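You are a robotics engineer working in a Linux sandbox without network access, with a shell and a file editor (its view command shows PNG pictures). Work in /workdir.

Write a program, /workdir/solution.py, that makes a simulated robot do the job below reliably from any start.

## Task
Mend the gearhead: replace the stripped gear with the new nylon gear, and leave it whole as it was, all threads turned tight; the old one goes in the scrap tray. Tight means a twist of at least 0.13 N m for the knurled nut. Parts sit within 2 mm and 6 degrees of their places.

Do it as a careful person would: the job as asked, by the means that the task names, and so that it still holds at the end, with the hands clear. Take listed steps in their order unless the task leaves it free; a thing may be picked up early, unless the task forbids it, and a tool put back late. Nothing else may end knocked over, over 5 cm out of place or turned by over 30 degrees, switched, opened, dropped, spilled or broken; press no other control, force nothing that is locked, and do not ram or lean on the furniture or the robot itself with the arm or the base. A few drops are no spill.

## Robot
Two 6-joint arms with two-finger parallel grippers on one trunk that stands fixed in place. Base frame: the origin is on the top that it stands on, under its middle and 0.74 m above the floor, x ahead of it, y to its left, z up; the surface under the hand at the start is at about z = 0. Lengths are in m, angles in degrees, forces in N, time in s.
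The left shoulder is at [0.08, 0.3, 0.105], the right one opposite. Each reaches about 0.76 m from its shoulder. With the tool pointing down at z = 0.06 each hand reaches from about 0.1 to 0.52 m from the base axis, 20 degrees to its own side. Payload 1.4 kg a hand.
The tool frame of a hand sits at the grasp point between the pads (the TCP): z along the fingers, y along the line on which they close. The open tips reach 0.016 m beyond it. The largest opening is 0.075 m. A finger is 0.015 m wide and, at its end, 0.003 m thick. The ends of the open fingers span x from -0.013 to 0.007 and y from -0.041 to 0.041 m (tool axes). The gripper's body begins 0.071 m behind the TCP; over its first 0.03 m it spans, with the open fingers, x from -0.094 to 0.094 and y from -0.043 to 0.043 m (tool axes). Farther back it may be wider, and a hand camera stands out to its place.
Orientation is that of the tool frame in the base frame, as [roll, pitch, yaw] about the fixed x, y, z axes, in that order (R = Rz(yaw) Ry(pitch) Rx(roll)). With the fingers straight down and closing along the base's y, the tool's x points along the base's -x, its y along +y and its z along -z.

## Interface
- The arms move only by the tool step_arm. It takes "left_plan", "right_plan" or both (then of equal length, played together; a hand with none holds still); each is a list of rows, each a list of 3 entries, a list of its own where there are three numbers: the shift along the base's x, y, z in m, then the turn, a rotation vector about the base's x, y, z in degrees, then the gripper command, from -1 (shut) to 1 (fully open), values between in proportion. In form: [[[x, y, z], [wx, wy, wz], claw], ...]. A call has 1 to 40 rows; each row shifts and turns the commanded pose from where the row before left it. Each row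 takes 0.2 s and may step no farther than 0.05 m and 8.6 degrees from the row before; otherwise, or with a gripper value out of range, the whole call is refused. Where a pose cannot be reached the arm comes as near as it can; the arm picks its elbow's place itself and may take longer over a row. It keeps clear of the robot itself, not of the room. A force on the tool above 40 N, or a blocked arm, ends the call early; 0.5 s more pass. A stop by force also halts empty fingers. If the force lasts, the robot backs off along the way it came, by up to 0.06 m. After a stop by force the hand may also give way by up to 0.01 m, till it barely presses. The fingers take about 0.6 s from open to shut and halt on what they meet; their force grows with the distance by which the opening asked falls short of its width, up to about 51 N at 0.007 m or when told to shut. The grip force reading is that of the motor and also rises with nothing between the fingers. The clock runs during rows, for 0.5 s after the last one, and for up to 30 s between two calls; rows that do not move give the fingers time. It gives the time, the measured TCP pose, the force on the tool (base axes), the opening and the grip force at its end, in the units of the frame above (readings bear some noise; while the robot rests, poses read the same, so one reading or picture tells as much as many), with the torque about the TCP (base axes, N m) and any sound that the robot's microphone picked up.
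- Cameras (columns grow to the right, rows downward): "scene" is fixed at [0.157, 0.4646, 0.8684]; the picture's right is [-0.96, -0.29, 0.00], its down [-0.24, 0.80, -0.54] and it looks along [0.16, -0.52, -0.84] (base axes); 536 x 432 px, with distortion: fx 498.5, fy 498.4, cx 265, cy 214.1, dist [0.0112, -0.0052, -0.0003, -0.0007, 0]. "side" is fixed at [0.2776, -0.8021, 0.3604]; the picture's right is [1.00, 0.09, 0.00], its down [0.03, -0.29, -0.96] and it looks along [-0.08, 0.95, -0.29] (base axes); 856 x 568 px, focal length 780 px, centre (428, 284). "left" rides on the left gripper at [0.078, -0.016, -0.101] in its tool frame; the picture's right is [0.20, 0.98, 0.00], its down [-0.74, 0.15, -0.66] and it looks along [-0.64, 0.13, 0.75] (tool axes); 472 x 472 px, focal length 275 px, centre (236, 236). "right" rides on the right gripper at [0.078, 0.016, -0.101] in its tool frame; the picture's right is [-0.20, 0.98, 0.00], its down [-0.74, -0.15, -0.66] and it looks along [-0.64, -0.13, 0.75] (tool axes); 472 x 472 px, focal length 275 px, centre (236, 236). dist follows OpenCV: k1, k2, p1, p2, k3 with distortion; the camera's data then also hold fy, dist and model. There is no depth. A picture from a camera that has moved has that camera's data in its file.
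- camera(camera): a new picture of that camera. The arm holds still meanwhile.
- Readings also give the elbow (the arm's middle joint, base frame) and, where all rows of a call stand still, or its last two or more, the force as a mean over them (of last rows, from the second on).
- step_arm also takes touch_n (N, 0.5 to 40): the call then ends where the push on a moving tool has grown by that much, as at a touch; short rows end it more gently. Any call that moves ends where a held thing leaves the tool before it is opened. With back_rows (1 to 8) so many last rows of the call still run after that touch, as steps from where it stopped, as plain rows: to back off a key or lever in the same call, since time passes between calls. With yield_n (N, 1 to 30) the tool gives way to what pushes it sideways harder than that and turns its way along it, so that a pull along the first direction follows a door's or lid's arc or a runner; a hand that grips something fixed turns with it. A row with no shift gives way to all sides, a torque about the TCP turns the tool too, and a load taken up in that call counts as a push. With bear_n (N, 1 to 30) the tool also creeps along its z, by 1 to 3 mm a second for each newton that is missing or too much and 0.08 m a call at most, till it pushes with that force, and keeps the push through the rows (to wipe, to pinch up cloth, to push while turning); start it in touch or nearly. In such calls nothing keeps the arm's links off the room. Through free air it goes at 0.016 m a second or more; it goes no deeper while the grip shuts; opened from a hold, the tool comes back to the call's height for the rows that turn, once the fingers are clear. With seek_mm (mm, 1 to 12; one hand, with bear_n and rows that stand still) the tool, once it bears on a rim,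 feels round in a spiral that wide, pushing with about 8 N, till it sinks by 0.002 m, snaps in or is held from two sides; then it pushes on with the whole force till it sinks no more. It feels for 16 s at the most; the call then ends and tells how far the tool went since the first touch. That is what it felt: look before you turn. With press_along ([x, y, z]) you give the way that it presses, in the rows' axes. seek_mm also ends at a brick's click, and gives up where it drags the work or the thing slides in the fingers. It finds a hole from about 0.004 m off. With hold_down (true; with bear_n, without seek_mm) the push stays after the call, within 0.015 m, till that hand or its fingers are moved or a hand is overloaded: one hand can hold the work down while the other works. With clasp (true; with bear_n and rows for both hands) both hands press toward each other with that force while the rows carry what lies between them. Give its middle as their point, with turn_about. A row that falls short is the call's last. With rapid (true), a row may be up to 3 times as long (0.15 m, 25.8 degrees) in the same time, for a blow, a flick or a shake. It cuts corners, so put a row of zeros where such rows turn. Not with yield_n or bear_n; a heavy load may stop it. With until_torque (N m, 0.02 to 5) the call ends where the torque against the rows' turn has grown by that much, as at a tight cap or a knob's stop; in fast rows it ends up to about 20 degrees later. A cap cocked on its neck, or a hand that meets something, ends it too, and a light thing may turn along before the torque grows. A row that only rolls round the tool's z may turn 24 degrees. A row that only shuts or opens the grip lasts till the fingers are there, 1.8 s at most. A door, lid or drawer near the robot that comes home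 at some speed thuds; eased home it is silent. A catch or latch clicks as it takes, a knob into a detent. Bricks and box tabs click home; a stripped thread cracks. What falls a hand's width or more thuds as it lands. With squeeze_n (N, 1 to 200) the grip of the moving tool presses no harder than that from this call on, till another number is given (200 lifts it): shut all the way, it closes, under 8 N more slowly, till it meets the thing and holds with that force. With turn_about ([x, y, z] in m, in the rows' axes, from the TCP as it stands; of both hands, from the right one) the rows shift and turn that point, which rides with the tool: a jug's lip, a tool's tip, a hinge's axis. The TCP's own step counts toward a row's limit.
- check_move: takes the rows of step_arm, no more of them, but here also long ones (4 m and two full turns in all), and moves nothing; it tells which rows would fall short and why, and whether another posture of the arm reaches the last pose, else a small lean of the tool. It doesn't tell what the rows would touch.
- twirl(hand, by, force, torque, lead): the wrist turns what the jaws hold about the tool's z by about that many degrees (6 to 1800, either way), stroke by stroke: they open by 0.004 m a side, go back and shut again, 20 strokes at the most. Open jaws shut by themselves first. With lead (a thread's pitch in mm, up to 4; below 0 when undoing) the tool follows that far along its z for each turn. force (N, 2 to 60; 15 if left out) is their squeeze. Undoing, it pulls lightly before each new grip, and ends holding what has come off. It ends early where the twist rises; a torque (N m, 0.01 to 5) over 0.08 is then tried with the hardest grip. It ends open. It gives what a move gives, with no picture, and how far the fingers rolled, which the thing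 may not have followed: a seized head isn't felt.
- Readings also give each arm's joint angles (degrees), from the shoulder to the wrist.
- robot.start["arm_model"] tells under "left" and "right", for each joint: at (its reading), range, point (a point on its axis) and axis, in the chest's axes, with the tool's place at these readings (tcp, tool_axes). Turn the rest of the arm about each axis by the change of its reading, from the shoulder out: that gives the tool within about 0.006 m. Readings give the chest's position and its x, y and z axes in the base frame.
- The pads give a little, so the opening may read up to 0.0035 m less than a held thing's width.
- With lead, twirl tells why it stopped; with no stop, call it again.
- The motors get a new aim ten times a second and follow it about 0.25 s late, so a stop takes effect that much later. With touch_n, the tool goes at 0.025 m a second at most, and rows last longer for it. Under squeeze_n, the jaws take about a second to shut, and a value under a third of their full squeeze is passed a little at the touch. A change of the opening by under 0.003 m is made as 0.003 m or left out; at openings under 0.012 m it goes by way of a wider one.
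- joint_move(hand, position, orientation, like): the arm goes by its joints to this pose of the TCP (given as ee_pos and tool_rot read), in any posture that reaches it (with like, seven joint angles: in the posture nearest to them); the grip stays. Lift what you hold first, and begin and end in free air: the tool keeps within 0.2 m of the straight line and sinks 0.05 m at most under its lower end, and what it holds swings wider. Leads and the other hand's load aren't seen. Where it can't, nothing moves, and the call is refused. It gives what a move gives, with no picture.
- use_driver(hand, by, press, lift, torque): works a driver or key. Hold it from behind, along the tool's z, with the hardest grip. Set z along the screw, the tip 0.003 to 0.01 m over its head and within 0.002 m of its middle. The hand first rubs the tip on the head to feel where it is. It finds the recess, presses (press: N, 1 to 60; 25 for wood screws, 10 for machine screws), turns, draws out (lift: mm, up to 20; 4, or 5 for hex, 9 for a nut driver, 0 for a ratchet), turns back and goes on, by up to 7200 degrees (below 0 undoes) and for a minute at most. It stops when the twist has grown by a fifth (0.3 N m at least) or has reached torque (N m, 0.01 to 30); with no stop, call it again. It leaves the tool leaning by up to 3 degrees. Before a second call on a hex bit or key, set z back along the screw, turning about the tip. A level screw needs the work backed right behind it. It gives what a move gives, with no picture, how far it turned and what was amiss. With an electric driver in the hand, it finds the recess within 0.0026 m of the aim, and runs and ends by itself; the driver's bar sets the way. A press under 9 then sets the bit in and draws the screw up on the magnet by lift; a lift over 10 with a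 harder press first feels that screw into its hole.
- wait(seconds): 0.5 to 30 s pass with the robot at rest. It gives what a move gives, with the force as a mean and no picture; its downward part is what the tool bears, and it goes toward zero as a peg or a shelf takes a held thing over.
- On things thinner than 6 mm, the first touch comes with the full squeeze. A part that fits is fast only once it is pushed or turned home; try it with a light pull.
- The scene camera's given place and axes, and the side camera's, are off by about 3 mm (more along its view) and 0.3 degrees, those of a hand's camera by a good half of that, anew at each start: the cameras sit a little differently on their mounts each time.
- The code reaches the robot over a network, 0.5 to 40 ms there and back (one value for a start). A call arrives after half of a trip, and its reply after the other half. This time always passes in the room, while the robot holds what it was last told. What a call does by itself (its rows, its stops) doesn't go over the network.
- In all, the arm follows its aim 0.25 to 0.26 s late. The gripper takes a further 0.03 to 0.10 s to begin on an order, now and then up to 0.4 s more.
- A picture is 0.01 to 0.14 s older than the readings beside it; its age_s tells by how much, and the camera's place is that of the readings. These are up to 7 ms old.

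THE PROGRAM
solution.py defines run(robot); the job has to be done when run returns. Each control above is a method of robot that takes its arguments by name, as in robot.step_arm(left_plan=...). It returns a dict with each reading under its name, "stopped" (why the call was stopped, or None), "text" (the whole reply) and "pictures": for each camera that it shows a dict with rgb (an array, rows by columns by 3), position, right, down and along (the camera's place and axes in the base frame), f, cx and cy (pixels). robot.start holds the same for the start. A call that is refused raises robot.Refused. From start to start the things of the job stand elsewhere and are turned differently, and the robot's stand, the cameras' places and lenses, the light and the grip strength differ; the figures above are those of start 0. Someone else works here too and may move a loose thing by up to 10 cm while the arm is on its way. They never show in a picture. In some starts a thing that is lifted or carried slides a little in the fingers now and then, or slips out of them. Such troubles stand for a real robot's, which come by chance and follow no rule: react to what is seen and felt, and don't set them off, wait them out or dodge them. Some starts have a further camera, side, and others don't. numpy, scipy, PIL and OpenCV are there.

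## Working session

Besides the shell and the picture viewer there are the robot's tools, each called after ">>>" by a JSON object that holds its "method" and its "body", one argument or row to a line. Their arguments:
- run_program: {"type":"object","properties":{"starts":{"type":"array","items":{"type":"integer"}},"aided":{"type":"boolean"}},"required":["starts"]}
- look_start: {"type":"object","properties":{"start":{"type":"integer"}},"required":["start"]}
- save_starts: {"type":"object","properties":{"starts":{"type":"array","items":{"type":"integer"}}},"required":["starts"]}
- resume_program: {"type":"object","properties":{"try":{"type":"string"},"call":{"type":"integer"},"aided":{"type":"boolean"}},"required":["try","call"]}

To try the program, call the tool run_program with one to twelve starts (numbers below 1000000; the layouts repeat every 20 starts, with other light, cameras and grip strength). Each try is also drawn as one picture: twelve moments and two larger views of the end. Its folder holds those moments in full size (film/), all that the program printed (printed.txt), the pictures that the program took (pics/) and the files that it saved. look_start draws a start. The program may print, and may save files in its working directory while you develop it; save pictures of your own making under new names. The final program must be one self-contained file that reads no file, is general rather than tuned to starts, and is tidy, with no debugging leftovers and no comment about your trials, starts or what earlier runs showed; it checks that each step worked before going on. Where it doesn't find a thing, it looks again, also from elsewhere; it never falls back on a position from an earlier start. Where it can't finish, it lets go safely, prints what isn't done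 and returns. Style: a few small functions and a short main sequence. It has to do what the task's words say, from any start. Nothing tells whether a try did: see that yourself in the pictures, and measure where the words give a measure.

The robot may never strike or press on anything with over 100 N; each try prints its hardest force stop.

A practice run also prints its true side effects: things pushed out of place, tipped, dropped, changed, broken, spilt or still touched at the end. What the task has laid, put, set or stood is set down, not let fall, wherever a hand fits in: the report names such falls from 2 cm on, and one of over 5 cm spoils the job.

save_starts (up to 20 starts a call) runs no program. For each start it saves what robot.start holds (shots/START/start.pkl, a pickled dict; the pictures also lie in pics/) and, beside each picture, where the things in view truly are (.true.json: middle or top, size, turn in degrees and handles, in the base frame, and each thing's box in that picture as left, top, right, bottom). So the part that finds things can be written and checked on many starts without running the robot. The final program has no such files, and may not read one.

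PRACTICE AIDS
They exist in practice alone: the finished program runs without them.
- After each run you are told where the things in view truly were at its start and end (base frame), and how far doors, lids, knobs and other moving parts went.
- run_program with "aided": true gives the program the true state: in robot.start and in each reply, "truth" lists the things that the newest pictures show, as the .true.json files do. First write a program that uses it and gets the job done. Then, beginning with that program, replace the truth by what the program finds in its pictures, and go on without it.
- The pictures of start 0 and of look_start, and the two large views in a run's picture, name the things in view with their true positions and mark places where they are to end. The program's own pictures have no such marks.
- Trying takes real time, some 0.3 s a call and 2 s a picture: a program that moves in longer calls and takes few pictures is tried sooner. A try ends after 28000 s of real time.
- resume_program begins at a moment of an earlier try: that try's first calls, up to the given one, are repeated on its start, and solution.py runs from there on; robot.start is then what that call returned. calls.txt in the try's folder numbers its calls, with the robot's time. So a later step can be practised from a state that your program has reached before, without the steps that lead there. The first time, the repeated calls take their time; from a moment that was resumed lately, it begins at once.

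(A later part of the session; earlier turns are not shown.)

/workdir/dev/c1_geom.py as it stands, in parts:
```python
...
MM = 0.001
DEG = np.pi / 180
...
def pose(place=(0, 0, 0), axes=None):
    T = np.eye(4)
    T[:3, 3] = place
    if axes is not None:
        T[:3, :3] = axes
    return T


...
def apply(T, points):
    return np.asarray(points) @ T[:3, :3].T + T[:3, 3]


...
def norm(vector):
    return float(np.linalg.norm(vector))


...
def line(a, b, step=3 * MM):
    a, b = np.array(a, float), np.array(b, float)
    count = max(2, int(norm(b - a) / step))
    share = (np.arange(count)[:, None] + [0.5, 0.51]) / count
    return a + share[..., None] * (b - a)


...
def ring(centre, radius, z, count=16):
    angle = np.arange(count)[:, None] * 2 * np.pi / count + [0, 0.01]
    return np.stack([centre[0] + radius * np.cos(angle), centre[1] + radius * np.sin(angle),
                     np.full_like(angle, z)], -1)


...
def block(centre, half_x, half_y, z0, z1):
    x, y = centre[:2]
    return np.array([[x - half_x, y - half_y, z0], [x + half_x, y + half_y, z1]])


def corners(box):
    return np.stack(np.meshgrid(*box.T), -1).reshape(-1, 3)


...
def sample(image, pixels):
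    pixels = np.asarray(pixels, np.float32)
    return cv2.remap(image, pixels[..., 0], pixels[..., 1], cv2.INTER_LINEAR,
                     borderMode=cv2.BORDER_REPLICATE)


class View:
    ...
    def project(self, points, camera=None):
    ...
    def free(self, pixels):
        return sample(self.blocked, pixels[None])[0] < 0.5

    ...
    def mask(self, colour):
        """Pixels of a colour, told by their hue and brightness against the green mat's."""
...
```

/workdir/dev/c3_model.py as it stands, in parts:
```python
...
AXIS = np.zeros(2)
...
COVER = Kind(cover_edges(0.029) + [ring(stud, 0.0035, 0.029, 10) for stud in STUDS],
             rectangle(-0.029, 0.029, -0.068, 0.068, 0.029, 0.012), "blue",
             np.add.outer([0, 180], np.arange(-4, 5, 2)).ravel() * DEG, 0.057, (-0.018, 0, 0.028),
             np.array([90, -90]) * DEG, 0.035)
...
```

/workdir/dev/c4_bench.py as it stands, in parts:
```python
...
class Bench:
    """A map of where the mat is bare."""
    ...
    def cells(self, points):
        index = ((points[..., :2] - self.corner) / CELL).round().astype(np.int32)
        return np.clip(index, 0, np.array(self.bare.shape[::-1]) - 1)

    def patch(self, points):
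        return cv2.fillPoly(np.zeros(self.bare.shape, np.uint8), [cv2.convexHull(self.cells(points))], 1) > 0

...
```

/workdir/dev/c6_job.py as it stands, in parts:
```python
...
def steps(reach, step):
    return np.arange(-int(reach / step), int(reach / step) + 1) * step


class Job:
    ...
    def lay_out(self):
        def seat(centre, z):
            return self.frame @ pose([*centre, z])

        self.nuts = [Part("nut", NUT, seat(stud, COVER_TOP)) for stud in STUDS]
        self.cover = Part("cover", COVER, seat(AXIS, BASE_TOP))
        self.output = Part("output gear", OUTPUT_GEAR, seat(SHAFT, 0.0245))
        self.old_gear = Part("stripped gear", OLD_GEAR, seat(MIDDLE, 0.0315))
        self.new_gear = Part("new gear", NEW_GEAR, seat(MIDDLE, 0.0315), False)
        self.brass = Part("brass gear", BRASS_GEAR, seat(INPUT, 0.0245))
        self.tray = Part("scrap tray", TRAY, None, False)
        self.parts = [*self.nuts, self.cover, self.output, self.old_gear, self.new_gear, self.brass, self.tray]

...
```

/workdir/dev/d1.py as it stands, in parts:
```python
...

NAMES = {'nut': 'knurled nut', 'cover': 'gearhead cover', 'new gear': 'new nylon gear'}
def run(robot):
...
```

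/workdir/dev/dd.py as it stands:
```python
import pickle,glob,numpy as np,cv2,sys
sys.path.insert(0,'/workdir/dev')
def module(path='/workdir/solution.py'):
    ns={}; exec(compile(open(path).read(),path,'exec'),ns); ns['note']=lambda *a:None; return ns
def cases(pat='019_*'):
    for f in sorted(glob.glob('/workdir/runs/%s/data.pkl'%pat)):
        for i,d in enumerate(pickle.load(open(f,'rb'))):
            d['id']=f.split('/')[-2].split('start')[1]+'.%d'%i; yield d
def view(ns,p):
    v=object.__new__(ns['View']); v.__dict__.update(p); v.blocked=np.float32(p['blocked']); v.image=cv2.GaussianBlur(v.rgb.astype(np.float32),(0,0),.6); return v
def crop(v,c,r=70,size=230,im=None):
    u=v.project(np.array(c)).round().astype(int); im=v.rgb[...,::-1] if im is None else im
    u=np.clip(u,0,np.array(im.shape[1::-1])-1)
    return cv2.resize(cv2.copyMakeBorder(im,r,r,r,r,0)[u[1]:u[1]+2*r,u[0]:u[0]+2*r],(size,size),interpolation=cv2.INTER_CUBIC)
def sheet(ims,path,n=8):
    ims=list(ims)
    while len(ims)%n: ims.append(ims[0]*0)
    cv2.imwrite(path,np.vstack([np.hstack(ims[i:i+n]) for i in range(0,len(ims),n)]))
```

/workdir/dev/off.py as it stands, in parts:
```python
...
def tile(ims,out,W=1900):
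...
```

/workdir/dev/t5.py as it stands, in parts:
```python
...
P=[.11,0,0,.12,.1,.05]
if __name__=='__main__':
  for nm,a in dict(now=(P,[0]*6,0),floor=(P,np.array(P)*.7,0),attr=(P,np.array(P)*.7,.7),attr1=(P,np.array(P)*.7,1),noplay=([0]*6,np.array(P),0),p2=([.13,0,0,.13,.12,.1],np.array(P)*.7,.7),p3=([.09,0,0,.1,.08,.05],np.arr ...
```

View /tmp/a.png

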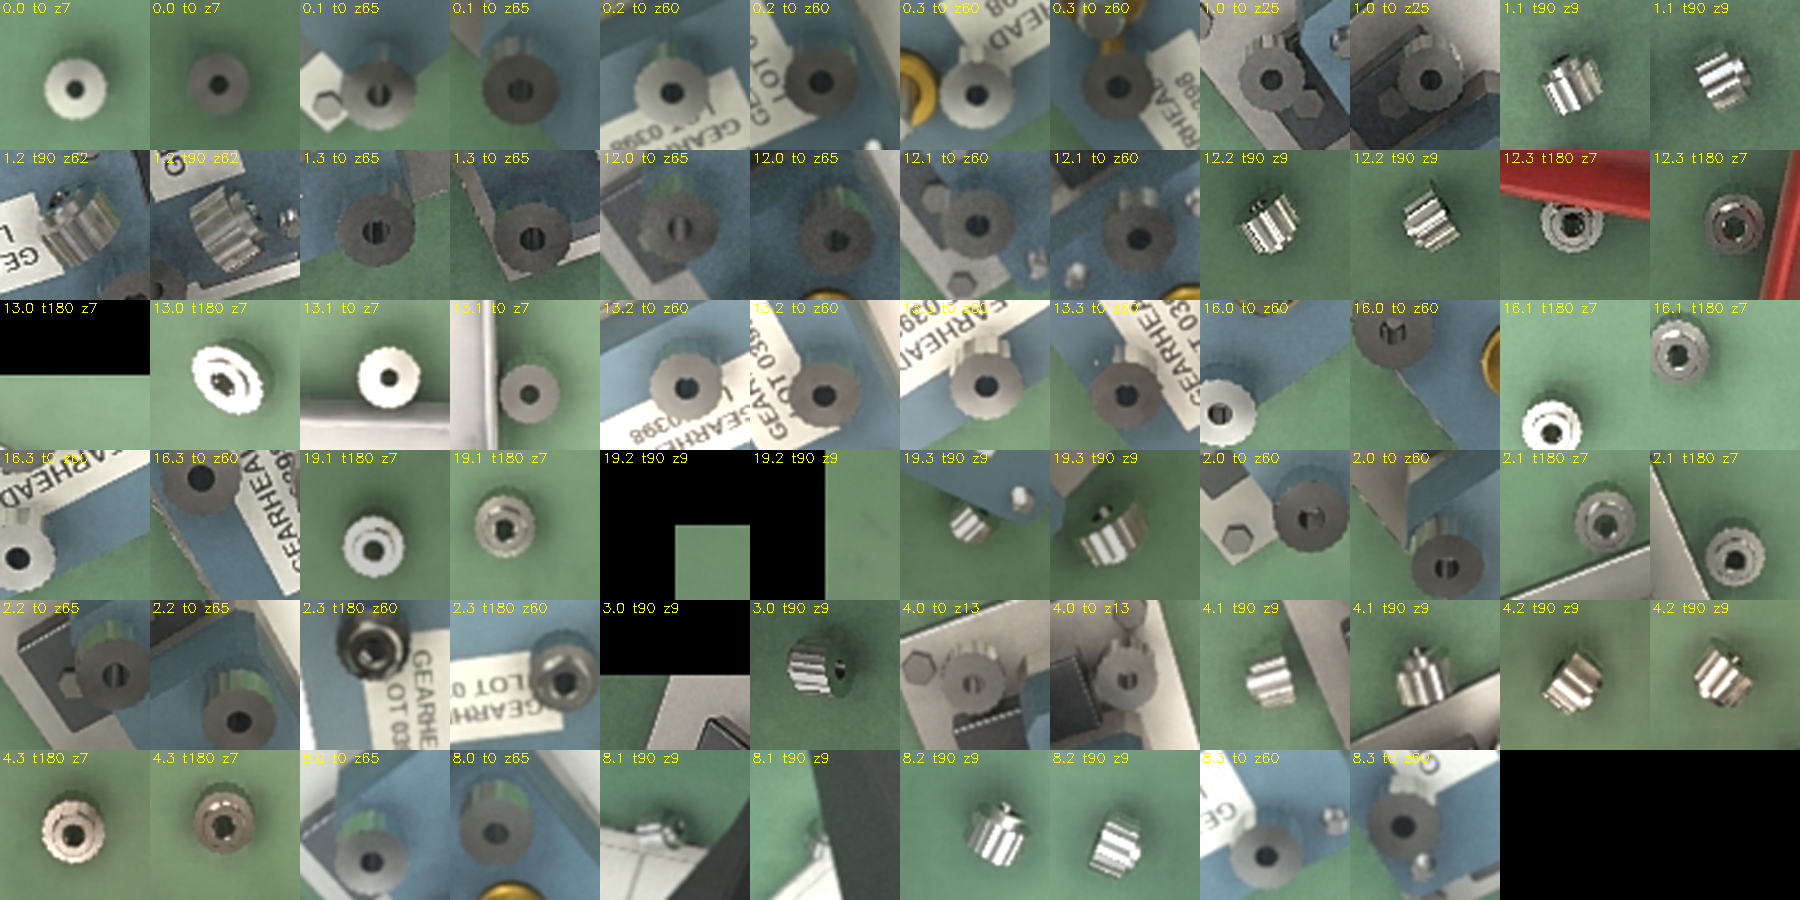

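```bash
cd /workdir/dev; cat > p1.py <<'E'
from dd import *
import time
ns=module(); globals().update({k:v for k,v in ns.items() if not k.startswith('__') and k not in('run','log','load','save')})
SOL={'nut':[(9.2,3,13),(5.6,0,3)],'output gear':[(21,14.7,20.7),(7.6,0,14.7),(3.8,20.7,52)],'new gear':[(19.5,0,5.7),(9,5.7,14.8)]}
SOL['stripped gear']=SOL['new gear']; SOL['brass gear']=[(19.5,0,5.7),(9,5.7,12.8)]
SOL={k:np.array(v)*MM for k,v in SOL.items()}
BORE={'nut':[(3,0),(3,13)],'output gear':[(2.4,0)],'new gear':[(2.8,0),(3,14.8)]}; BORE['stripped gear']=BORE['new gear']
P=dict(N=48,pre=1.3,blur=(3,2,1.2),grid=3,ax=180,k=30,lam=0.0)
def contour(name,slant,count):
    solids=SOL[name]; ray=np.array([0,np.sin(slant),np.cos(slant)])
    rims=[(r,z) for r,z0,z1 in solids for z in (z0,z1)]+[(r*MM,z*MM) for r,z in BORE[name]]
    pairs=np.concatenate([ring(AXIS,r,z,int(6283*r)) for r,z in rims]+[line((s*r,0,z0),(s*r,0,z1),MM) for r,z0,z1 in solids for s in(-1,1)])
    probes=pairs[:,:1]+np.arange(1,50)[:,None]*MM*ray
    rr,z=np.linalg.norm(probes[...,:2],axis=2),probes[...,2]
    hidden=np.any([(rr<r-.2*MM)&(z>z0)&(z<z1) for r,z0,z1 in solids],(0,2))
    along=pairs[:,1]-pairs[:,0]; along/=np.linalg.norm(along,axis=1,keepdims=True)
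    length=np.cumsum(np.linalg.norm(np.cross(along,ray),axis=1)*~hidden)
    pairs[:,1]=pairs[:,0]+along*MM*.3
    return pairs[np.searchsorted(length,(np.arange(count)+.5)/count*length[-1])]
TAB={}
def table(name):
    if name not in TAB: TAB[name]=np.float32([contour(name,b*5*DEG,P['N']) for b in range(37)])
    return TAB[name]
def hulls_of(name,T):
    if name=='cover': return [apply(T,COVER.hull)]
    if name=='scrap tray': return []
    return [apply(T,np.vstack([ring(AXIS,r,z)[:,0] for z in(z0,z1)])) for r,z0,z1 in SOL[name]]
def relief(d,bench):
    H=[apply(d['frame'],corners(b)) for b in (block(AXIS,.0445,.1047,0,.006),block(AXIS,.0175,.092,0,.018),block(AXIS,.029,.068,0,.024))]
    for i,(n,T,f,s) in enumerate(d['parts']):
        if T is not None and i!=d['index'] and (f or n=='cover' or T[2,3]<.001): H+=hulls_of(n,T)
    known=np.zeros(bench.bare.shape,np.float32)
    for h in H: known=np.maximum(known,bench.patch(h)*np.float32(h[:,2].max()))
    return known
def field(v,pre,blur):
    im=cv2.GaussianBlur(v.image,(0,0),pre)
    gx,gy=(cv2.Sobel(im,cv2.CV_32F,*o)/8 for o in((1,0),(0,1)))
    xx,xy,yy=(gx*gx).sum(2),(gx*gy).sum(2),(gy*gy).sum(2)
    f=np.dstack([xx-yy,2*xy])*((1-v.blocked)/(xx+yy+P['k']))[...,None]
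    return np.dstack([cv2.GaussianBlur(f,(0,0),blur),1-v.blocked])
def score(views,fields,name,c,a):
    """c: centre of the widest solid"""
    out=[]; tab=table(name)-np.float32([0,0,SOL[name][0,1:].mean()])
    for k in range(0,len(c),8000):
        cc,aa=c[k:k+8000],a[k:k+8000]; tot=0; seen=0
        for v,f in zip(views,fields):
            ray=v.pose[:3,3]-cc; ray/=np.linalg.norm(ray,axis=1,keepdims=True)
            cos=(ray*aa).sum(1); u=np.cross(ray,aa)+1e-9; u/=np.linalg.norm(u,axis=1,keepdims=True)
            B=np.float32(np.stack([u,np.cross(aa,u),aa],1)@v.pose[:3,:3])
            pts=tab[(np.arccos(np.clip(cos,-1,1))/(5*DEG)).round().astype(int)].reshape(len(cc),-1,3)@B+np.float32((cc-v.pose[:3,3])@v.pose[:3,:3])[:,None]
            px=(pts[...,:2]/pts[...,2:]*np.float32(v.focal)+np.float32(v.centre)).reshape(len(cc),-1,2,2)
            s=sample(f,px[:,:,0]); t=px[:,:,1]-px[:,:,0]; tx,ty=t[...,0],t[...,1]
            tot=tot+((s[...,0]*(ty*ty-tx*tx)-2*s[...,1]*tx*ty)/(tx*tx+ty*ty+1e-9)).mean(1); seen=seen+s[...,2].mean(1)
        out.append(tot/np.maximum(seen,2))
    return np.concatenate(out)
def sphere(n):
    z=np.linspace(1,-1,n); ph=np.arange(n)*2.39996; r=np.sqrt(1-z*z); return np.c_[r*np.cos(ph),r*np.sin(ph),z]
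def basis(a):
    u=np.cross([.3,.8,.01],a); u/=np.linalg.norm(u,axis=-1,keepdims=True); return np.stack([u,np.cross(a,u),a],-1)
def find(d,views,near,reach):
    name=d['name']; bench=Bench(); H=relief(d,bench); sol=SOL[name]; mid=sol[0,1:].mean()
    g=steps(reach,P['grid']*MM); xy=np.stack(np.meshgrid(g,g,[0]),-1).reshape(-1,3)+[near[0],near[1],0]
    ok=cv2.dilate(np.uint8(d['bare']|(H>0)),np.ones((3,3)))[tuple(bench.cells(xy).T[::-1])]>0; xy=xy[ok]
    col={'nut':'other','new gear':'pale','output gear':'other','stripped gear':'dark'}[name]
    masks=[np.maximum(cv2.dilate(v.mask(col)*(1-v.mask('blue')),np.ones((7,7))),v.blocked) for v in views]
    def coloured(c):
        ok=np.ones(len(c),bool); n=0
        for v,m in zip(views,masks):
            p=np.clip(v.project(c).round().astype(int),0,471); ok&=m[p[:,1],p[:,0]]>0; n=n+(v.blocked[p[:,1],p[:,0]]<.5)
        return ok&(n>=2)
    xy=xy[np.any([coloured(xy+[0,0,z]) for z in np.arange(3,80,4)*MM],0)]
    surf=np.vstack([ring(AXIS,r,z-mid,10)[:,0] for r,z0,z1 in sol for z in(z0,z1)]); C=[];A=[]
    for a in sphere(P['ax']):
        pts=surf@basis(a).T; cells=bench.cells(xy[:,None]+pts)
        z=(H[cells[...,1],cells[...,0]]-pts[:,2]).max(1)
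        for dz in(0,.005):
            c=xy+np.outer(z+dz,[0,0,1]); c=c[coloured(c)]; C.append(c); A.append(np.tile(a,(len(c),1)))
    c,a=np.vstack(C),np.vstack(A); n0=len(c); rng=np.random.default_rng(0)
    if not n0: return 0,None,None,0
    F=[field(v,P['pre']*1.3,P['blur'][0]) for v in views]; s=score(views,F,name,c,a); k=np.argsort(-s)[:400]; c,a=c[k],a[k]
    for blur,sc,keep in((P['blur'][0],1,150),(P['blur'][1],.6,60),(P['blur'][1],.4,30),(P['blur'][2],.25,20),(P['blur'][2],.12,10)):
        F=[field(v,P['pre']*min(1,blur/2),blur) for v in views]; m=60
        noise=rng.normal(size=(len(c),m,6))*sc; noise[:,0]=0
        cc=c[:,None]+noise[...,:3]*1.8*MM; aa=a[:,None]+noise[...,3:]*.13; aa/=np.linalg.norm(aa,axis=2,keepdims=True)
        s=score(views,F,name,cc.reshape(-1,3),aa.reshape(-1,3)).reshape(len(c),m); b=s.argmax(1); i=np.arange(len(c))
        k=np.argsort(-s[i,b])[:keep]; c,a,s=cc[i,b][k],aa[i,b][k],s[i,b][k]
    return s[0],c[0],a[0],n0
def draw(v,name,c,a):
    im=v.rgb[...,::-1].copy(); im=cv2.resize(im,None,fx=2,fy=2,interpolation=cv2.INTER_CUBIC)
    ray=v.pose[:3,3]-c; ray/=norm(ray); u=np.cross(ray,a); u/=norm(u); B=np.stack([u,np.cross(a,u),a])
    pts=(contour(name,np.arccos(ray@a),120)[:,0]-[0,0,SOL[name][0,1:].mean()])@B+c
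    for p in v.project(pts): cv2.circle(im,tuple(np.int32((p+.5)*2)),1,(0,0,255),-1)
    return im
def sub_crop(v,im,c,r):
    u=np.clip(((v.project(np.array(c))+.5)*2).round().astype(int),0,943)
    return cv2.resize(cv2.copyMakeBorder(im,r,r,r,r,0)[u[1]:u[1]+2*r,u[0]:u[0]+2*r],(150,150),interpolation=cv2.INTER_AREA)
if __name__=='__main__':
    ims=[]
    for x in sys.argv[2:]: k,v=x.split('='); P[k]=eval(v)
    for d in cases():
        t=d['truth']
        if not t or t['centre'][2]<0 or d['name']=='cover' or sys.argv[1] not in d['name']: continue
        views=[view(ns,p) for p in d['close']+d['after']]; tc=np.array(t['centre'])
        views=[v for v in views if v.free(v.project(tc)[None])[0]][:3]
        if len(views)<2: continue
        t0=time.time(); s,c,a,n0=find(d,views,tc+[.021,-.032,0],.1)
        if c is None: print(d['id'],'none'); continue
        sol=SOL[d['name']]; mid=c+a*(sol[:,2].max()/2-sol[0,1:].mean()); e=norm(mid-tc)*1000; tilt=np.degrees(np.arccos(a[2]))
        bad=e>7 or abs(tilt-t['tilt'])>15
        print(d['id'],d['name'],'v',len(views),'z%d'%(tc[2]*1000),'score %.2f err %.1f tilt %d/%d n %d t %.1f'%(s,e,tilt,t['tilt'],n0,time.time()-t0),'BAD'*bad,flush=True)
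        if bad or d['name']!='nut':
            for v in (views*2)[:3]:
                im=sub_crop(v,draw(v,d['name'],c,a),c,60 if d['name']=='nut' else 130); cv2.putText(im,'%s %.2f'%(d['id'],s),(2,12),0,.45,(0,255,255)); ims.append(im)
    if ims: sheet(ims,'/tmp/a_%s.png'%sys.argv[1],12)
E
(python3 p1.py gear > /tmp/g.txt &  python3 p1.py nut > /tmp/n.txt; wait); cat /tmp/g.txt /tmp/n.txt
```

```text
0.4 output gear v 3 z45 score 0.34 err 136.7 tilt 41/97 n 434417 t 5.6 BADTraceback (most recent call last):
  File "/workdir/dev/p1.py", line 110, in <module>
    print(d['id'],d['name'],'v',len(views),'z%d'%(tc[2]*1000),'score %.2f err %.1f tilt %d/%d n %d t %.1f'%(s,e,tilt,t['tilt'],n0,time.time()-t0),'BAD'*bad,flush=True)
                                                                                                                                                  ~~~~~^~~~
TypeError: can't multiply sequence by non-int of type 'numpy.bool'
Traceback (most recent call last):
  File "/workdir/dev/p1.py", line 110, in <module>
    print(d['id'],d['name'],'v',len(views),'z%d'%(tc[2]*1000),'score %.2f err %.1f tilt %d/%d n %d t %.1f'%(s,e,tilt,t['tilt'],n0,time.time()-t0),'BAD'*bad,flush=True)
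                                                                                                                                                  ~~~~~^~~~
TypeError: can't multiply sequence by non-int of type 'numpy.bool'
```

```bash
cd /workdir/dev; sed -i "s/'BAD'\*bad/'BAD'*int(bad)/" p1.py; export OMP_NUM_THREADS=1; (python3 p1.py gear > /tmp/g.txt &  python3 p1.py nut > /tmp/n.txt; wait); cat /tmp/g.txt /tmp/n.txt; python3 -c "
import cv2,numpy as np
cv2.imwrite('/tmp/a.png',np.vstack([cv2.imread('/tmp/a_gear.png'),cv2.imread('/tmp/a_nut.png')]))"
```

```text
0.4 output gear v 3 z45 score 0.34 err 136.7 tilt 41/97 n 434417 t 5.5 BAD
0.5 new gear v 3 z8 score 0.42 err 6.4 tilt 177/0 n 113159 t 2.0 BAD
1.4 output gear v 3 z51 score 0.21 err 5.6 tilt 6/0 n 306547 t 4.0 
1.5 new gear v 3 z8 score 0.23 err 4.3 tilt 154/0 n 104095 t 1.7 BAD
13.4 output gear v 3 z40 score 0.35 err 73.5 tilt 123/123 n 346070 t 4.5 BAD
13.5 new gear v 3 z10 score 0.39 err 2.2 tilt 158/161 n 243045 t 3.3 
16.4 output gear v 3 z49 score 0.31 err 16.3 tilt 54/54 n 388358 t 4.9 BAD
16.5 new gear v 3 z8 score 0.26 err 14.5 tilt 163/0 n 121226 t 2.1 BAD
19.4 output gear v 3 z51 score 0.27 err 6.0 tilt 7/0 n 347896 t 4.4 
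19.5 new gear v 3 z8 score 0.26 err 6.4 tilt 161/0 n 89284 t 1.7 BAD
2.4 output gear v 3 z44 score 0.30 err 81.9 tilt 94/0 n 243314 t 3.2 BAD
2.5 stripped gear v 3 z39 score 0.38 err 13.4 tilt 170/0 n 175469 t 2.6 BAD
2.6 new gear v 3 z8 score 0.42 err 10.4 tilt 177/180 n 122479 t 1.9 BAD
8.4 output gear v 3 z46 score 0.32 err 37.7 tilt 107/90 n 301111 t 4.0 BAD
8.5 new gear v 3 z8 score 0.49 err 9.8 tilt 178/0 n 97507 t 1.7 BAD
0.0 nut v 3 z7 score 0.59 err 2.5 tilt 3/0 n 166552 t 2.4 
0.1 nut v 3 z65 score 0.41 err 61.2 tilt 73/0 n 278939 t 3.8 BAD
0.2 nut v 3 z60 score 0.63 err 132.3 tilt 28/0 n 177635 t 2.6 BAD
0.3 nut v 3 z60 score 0.54 err 47.7 tilt 34/0 n 255288 t 3.6 BAD
1.0 nut v 3 z25 score 0.45 err 3.2 tilt 10/0 n 116973 t 2.0 
1.1 nut v 2 z9 score 0.38 err 50.1 tilt 110/90 n 133459 t 1.4 BAD
1.2 nut v 3 z62 score 0.39 err 117.4 tilt 17/90 n 217022 t 3.2 BAD
1.3 nut v 3 z65 score 0.46 err 114.1 tilt 94/0 n 278125 t 3.6 BAD
12.0 nut v 3 z65 score 0.47 err 37.3 tilt 5/0 n 156002 t 2.3 BAD
12.1 nut v 3 z60 score 0.50 err 3.8 tilt 7/0 n 146645 t 2.2 
12.2 nut v 2 z9 score 0.40 err 4.9 tilt 23/90 n 91861 t 1.2 BAD
12.3 nut v 3 z7 score 0.41 err 46.9 tilt 105/180 n 232743 t 3.2 BAD
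13.0 nut v 2 z7 score 0.66 err 1.0 tilt 21/180 n 80384 t 1.1 BAD
13.1 nut v 2 z7 score 0.73 err 4.7 tilt 17/0 n 156761 t 1.6 BAD
13.2 nut v 3 z60 score 0.53 err 4.1 tilt 12/0 n 191373 t 2.7 
13.3 nut v 3 z60 score 0.54 err 33.8 tilt 25/0 n 179009 t 2.6 BAD
16.0 nut v 3 z60 score 0.40 err 104.5 tilt 25/0 n 195253 t 2.8 BAD
16.1 nut v 2 z7 score 0.66 err 17.0 tilt 4/180 n 135504 t 1.4 BAD
16.3 nut v 3 z60 score 0.52 err 28.0 tilt 3/0 n 158099 t 2.5 BAD
19.1 nut v 3 z7 score 0.62 err 9.0 tilt 9/180 n 70110 t 1.4 BAD
19.3 nut v 3 z9 score 0.39 err 4.4 tilt 132/90 n 89340 t 1.6 BAD
2.0 nut v 3 z60 score 0.62 err 39.9 tilt 5/0 n 153387 t 2.2 BAD
2.1 nut v 3 z7 score 0.67 err 10.1 tilt 5/180 n 187434 t 2.6 BAD
2.2 nut v 3 z65 score 0.75 err 80.1 tilt 9/0 n 195008 t 2.6 BAD
2.3 nut v 3 z60 score 0.72 err 91.1 tilt 12/180 n 277050 t 3.4 BAD
4.0 nut v 3 z13 score 0.45 err 2.7 tilt 13/0 n 120539 t 1.9 
4.1 nut v 3 z9 score 0.42 err 68.3 tilt 95/90 n 123770 t 1.9 BAD
4.2 nut v 3 z9 score 0.46 err 98.5 tilt 106/90 n 157960 t 2.4 BAD
4.3 nut v 3 z7 score 0.63 err 3.3 tilt 2/180 n 72740 t 1.5 BAD
8.0 nut v 3 z65 score 0.50 err 6.1 tilt 9/0 n 227687 t 3.1 
8.2 nut v 2 z9 score 0.39 err 7.4 tilt 152/90 n 16370 t 0.6 BAD
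8.3 nut v 3 z60 score 0.69 err 109.3 tilt 9/0 n 212234 t 3.1 BAD
```

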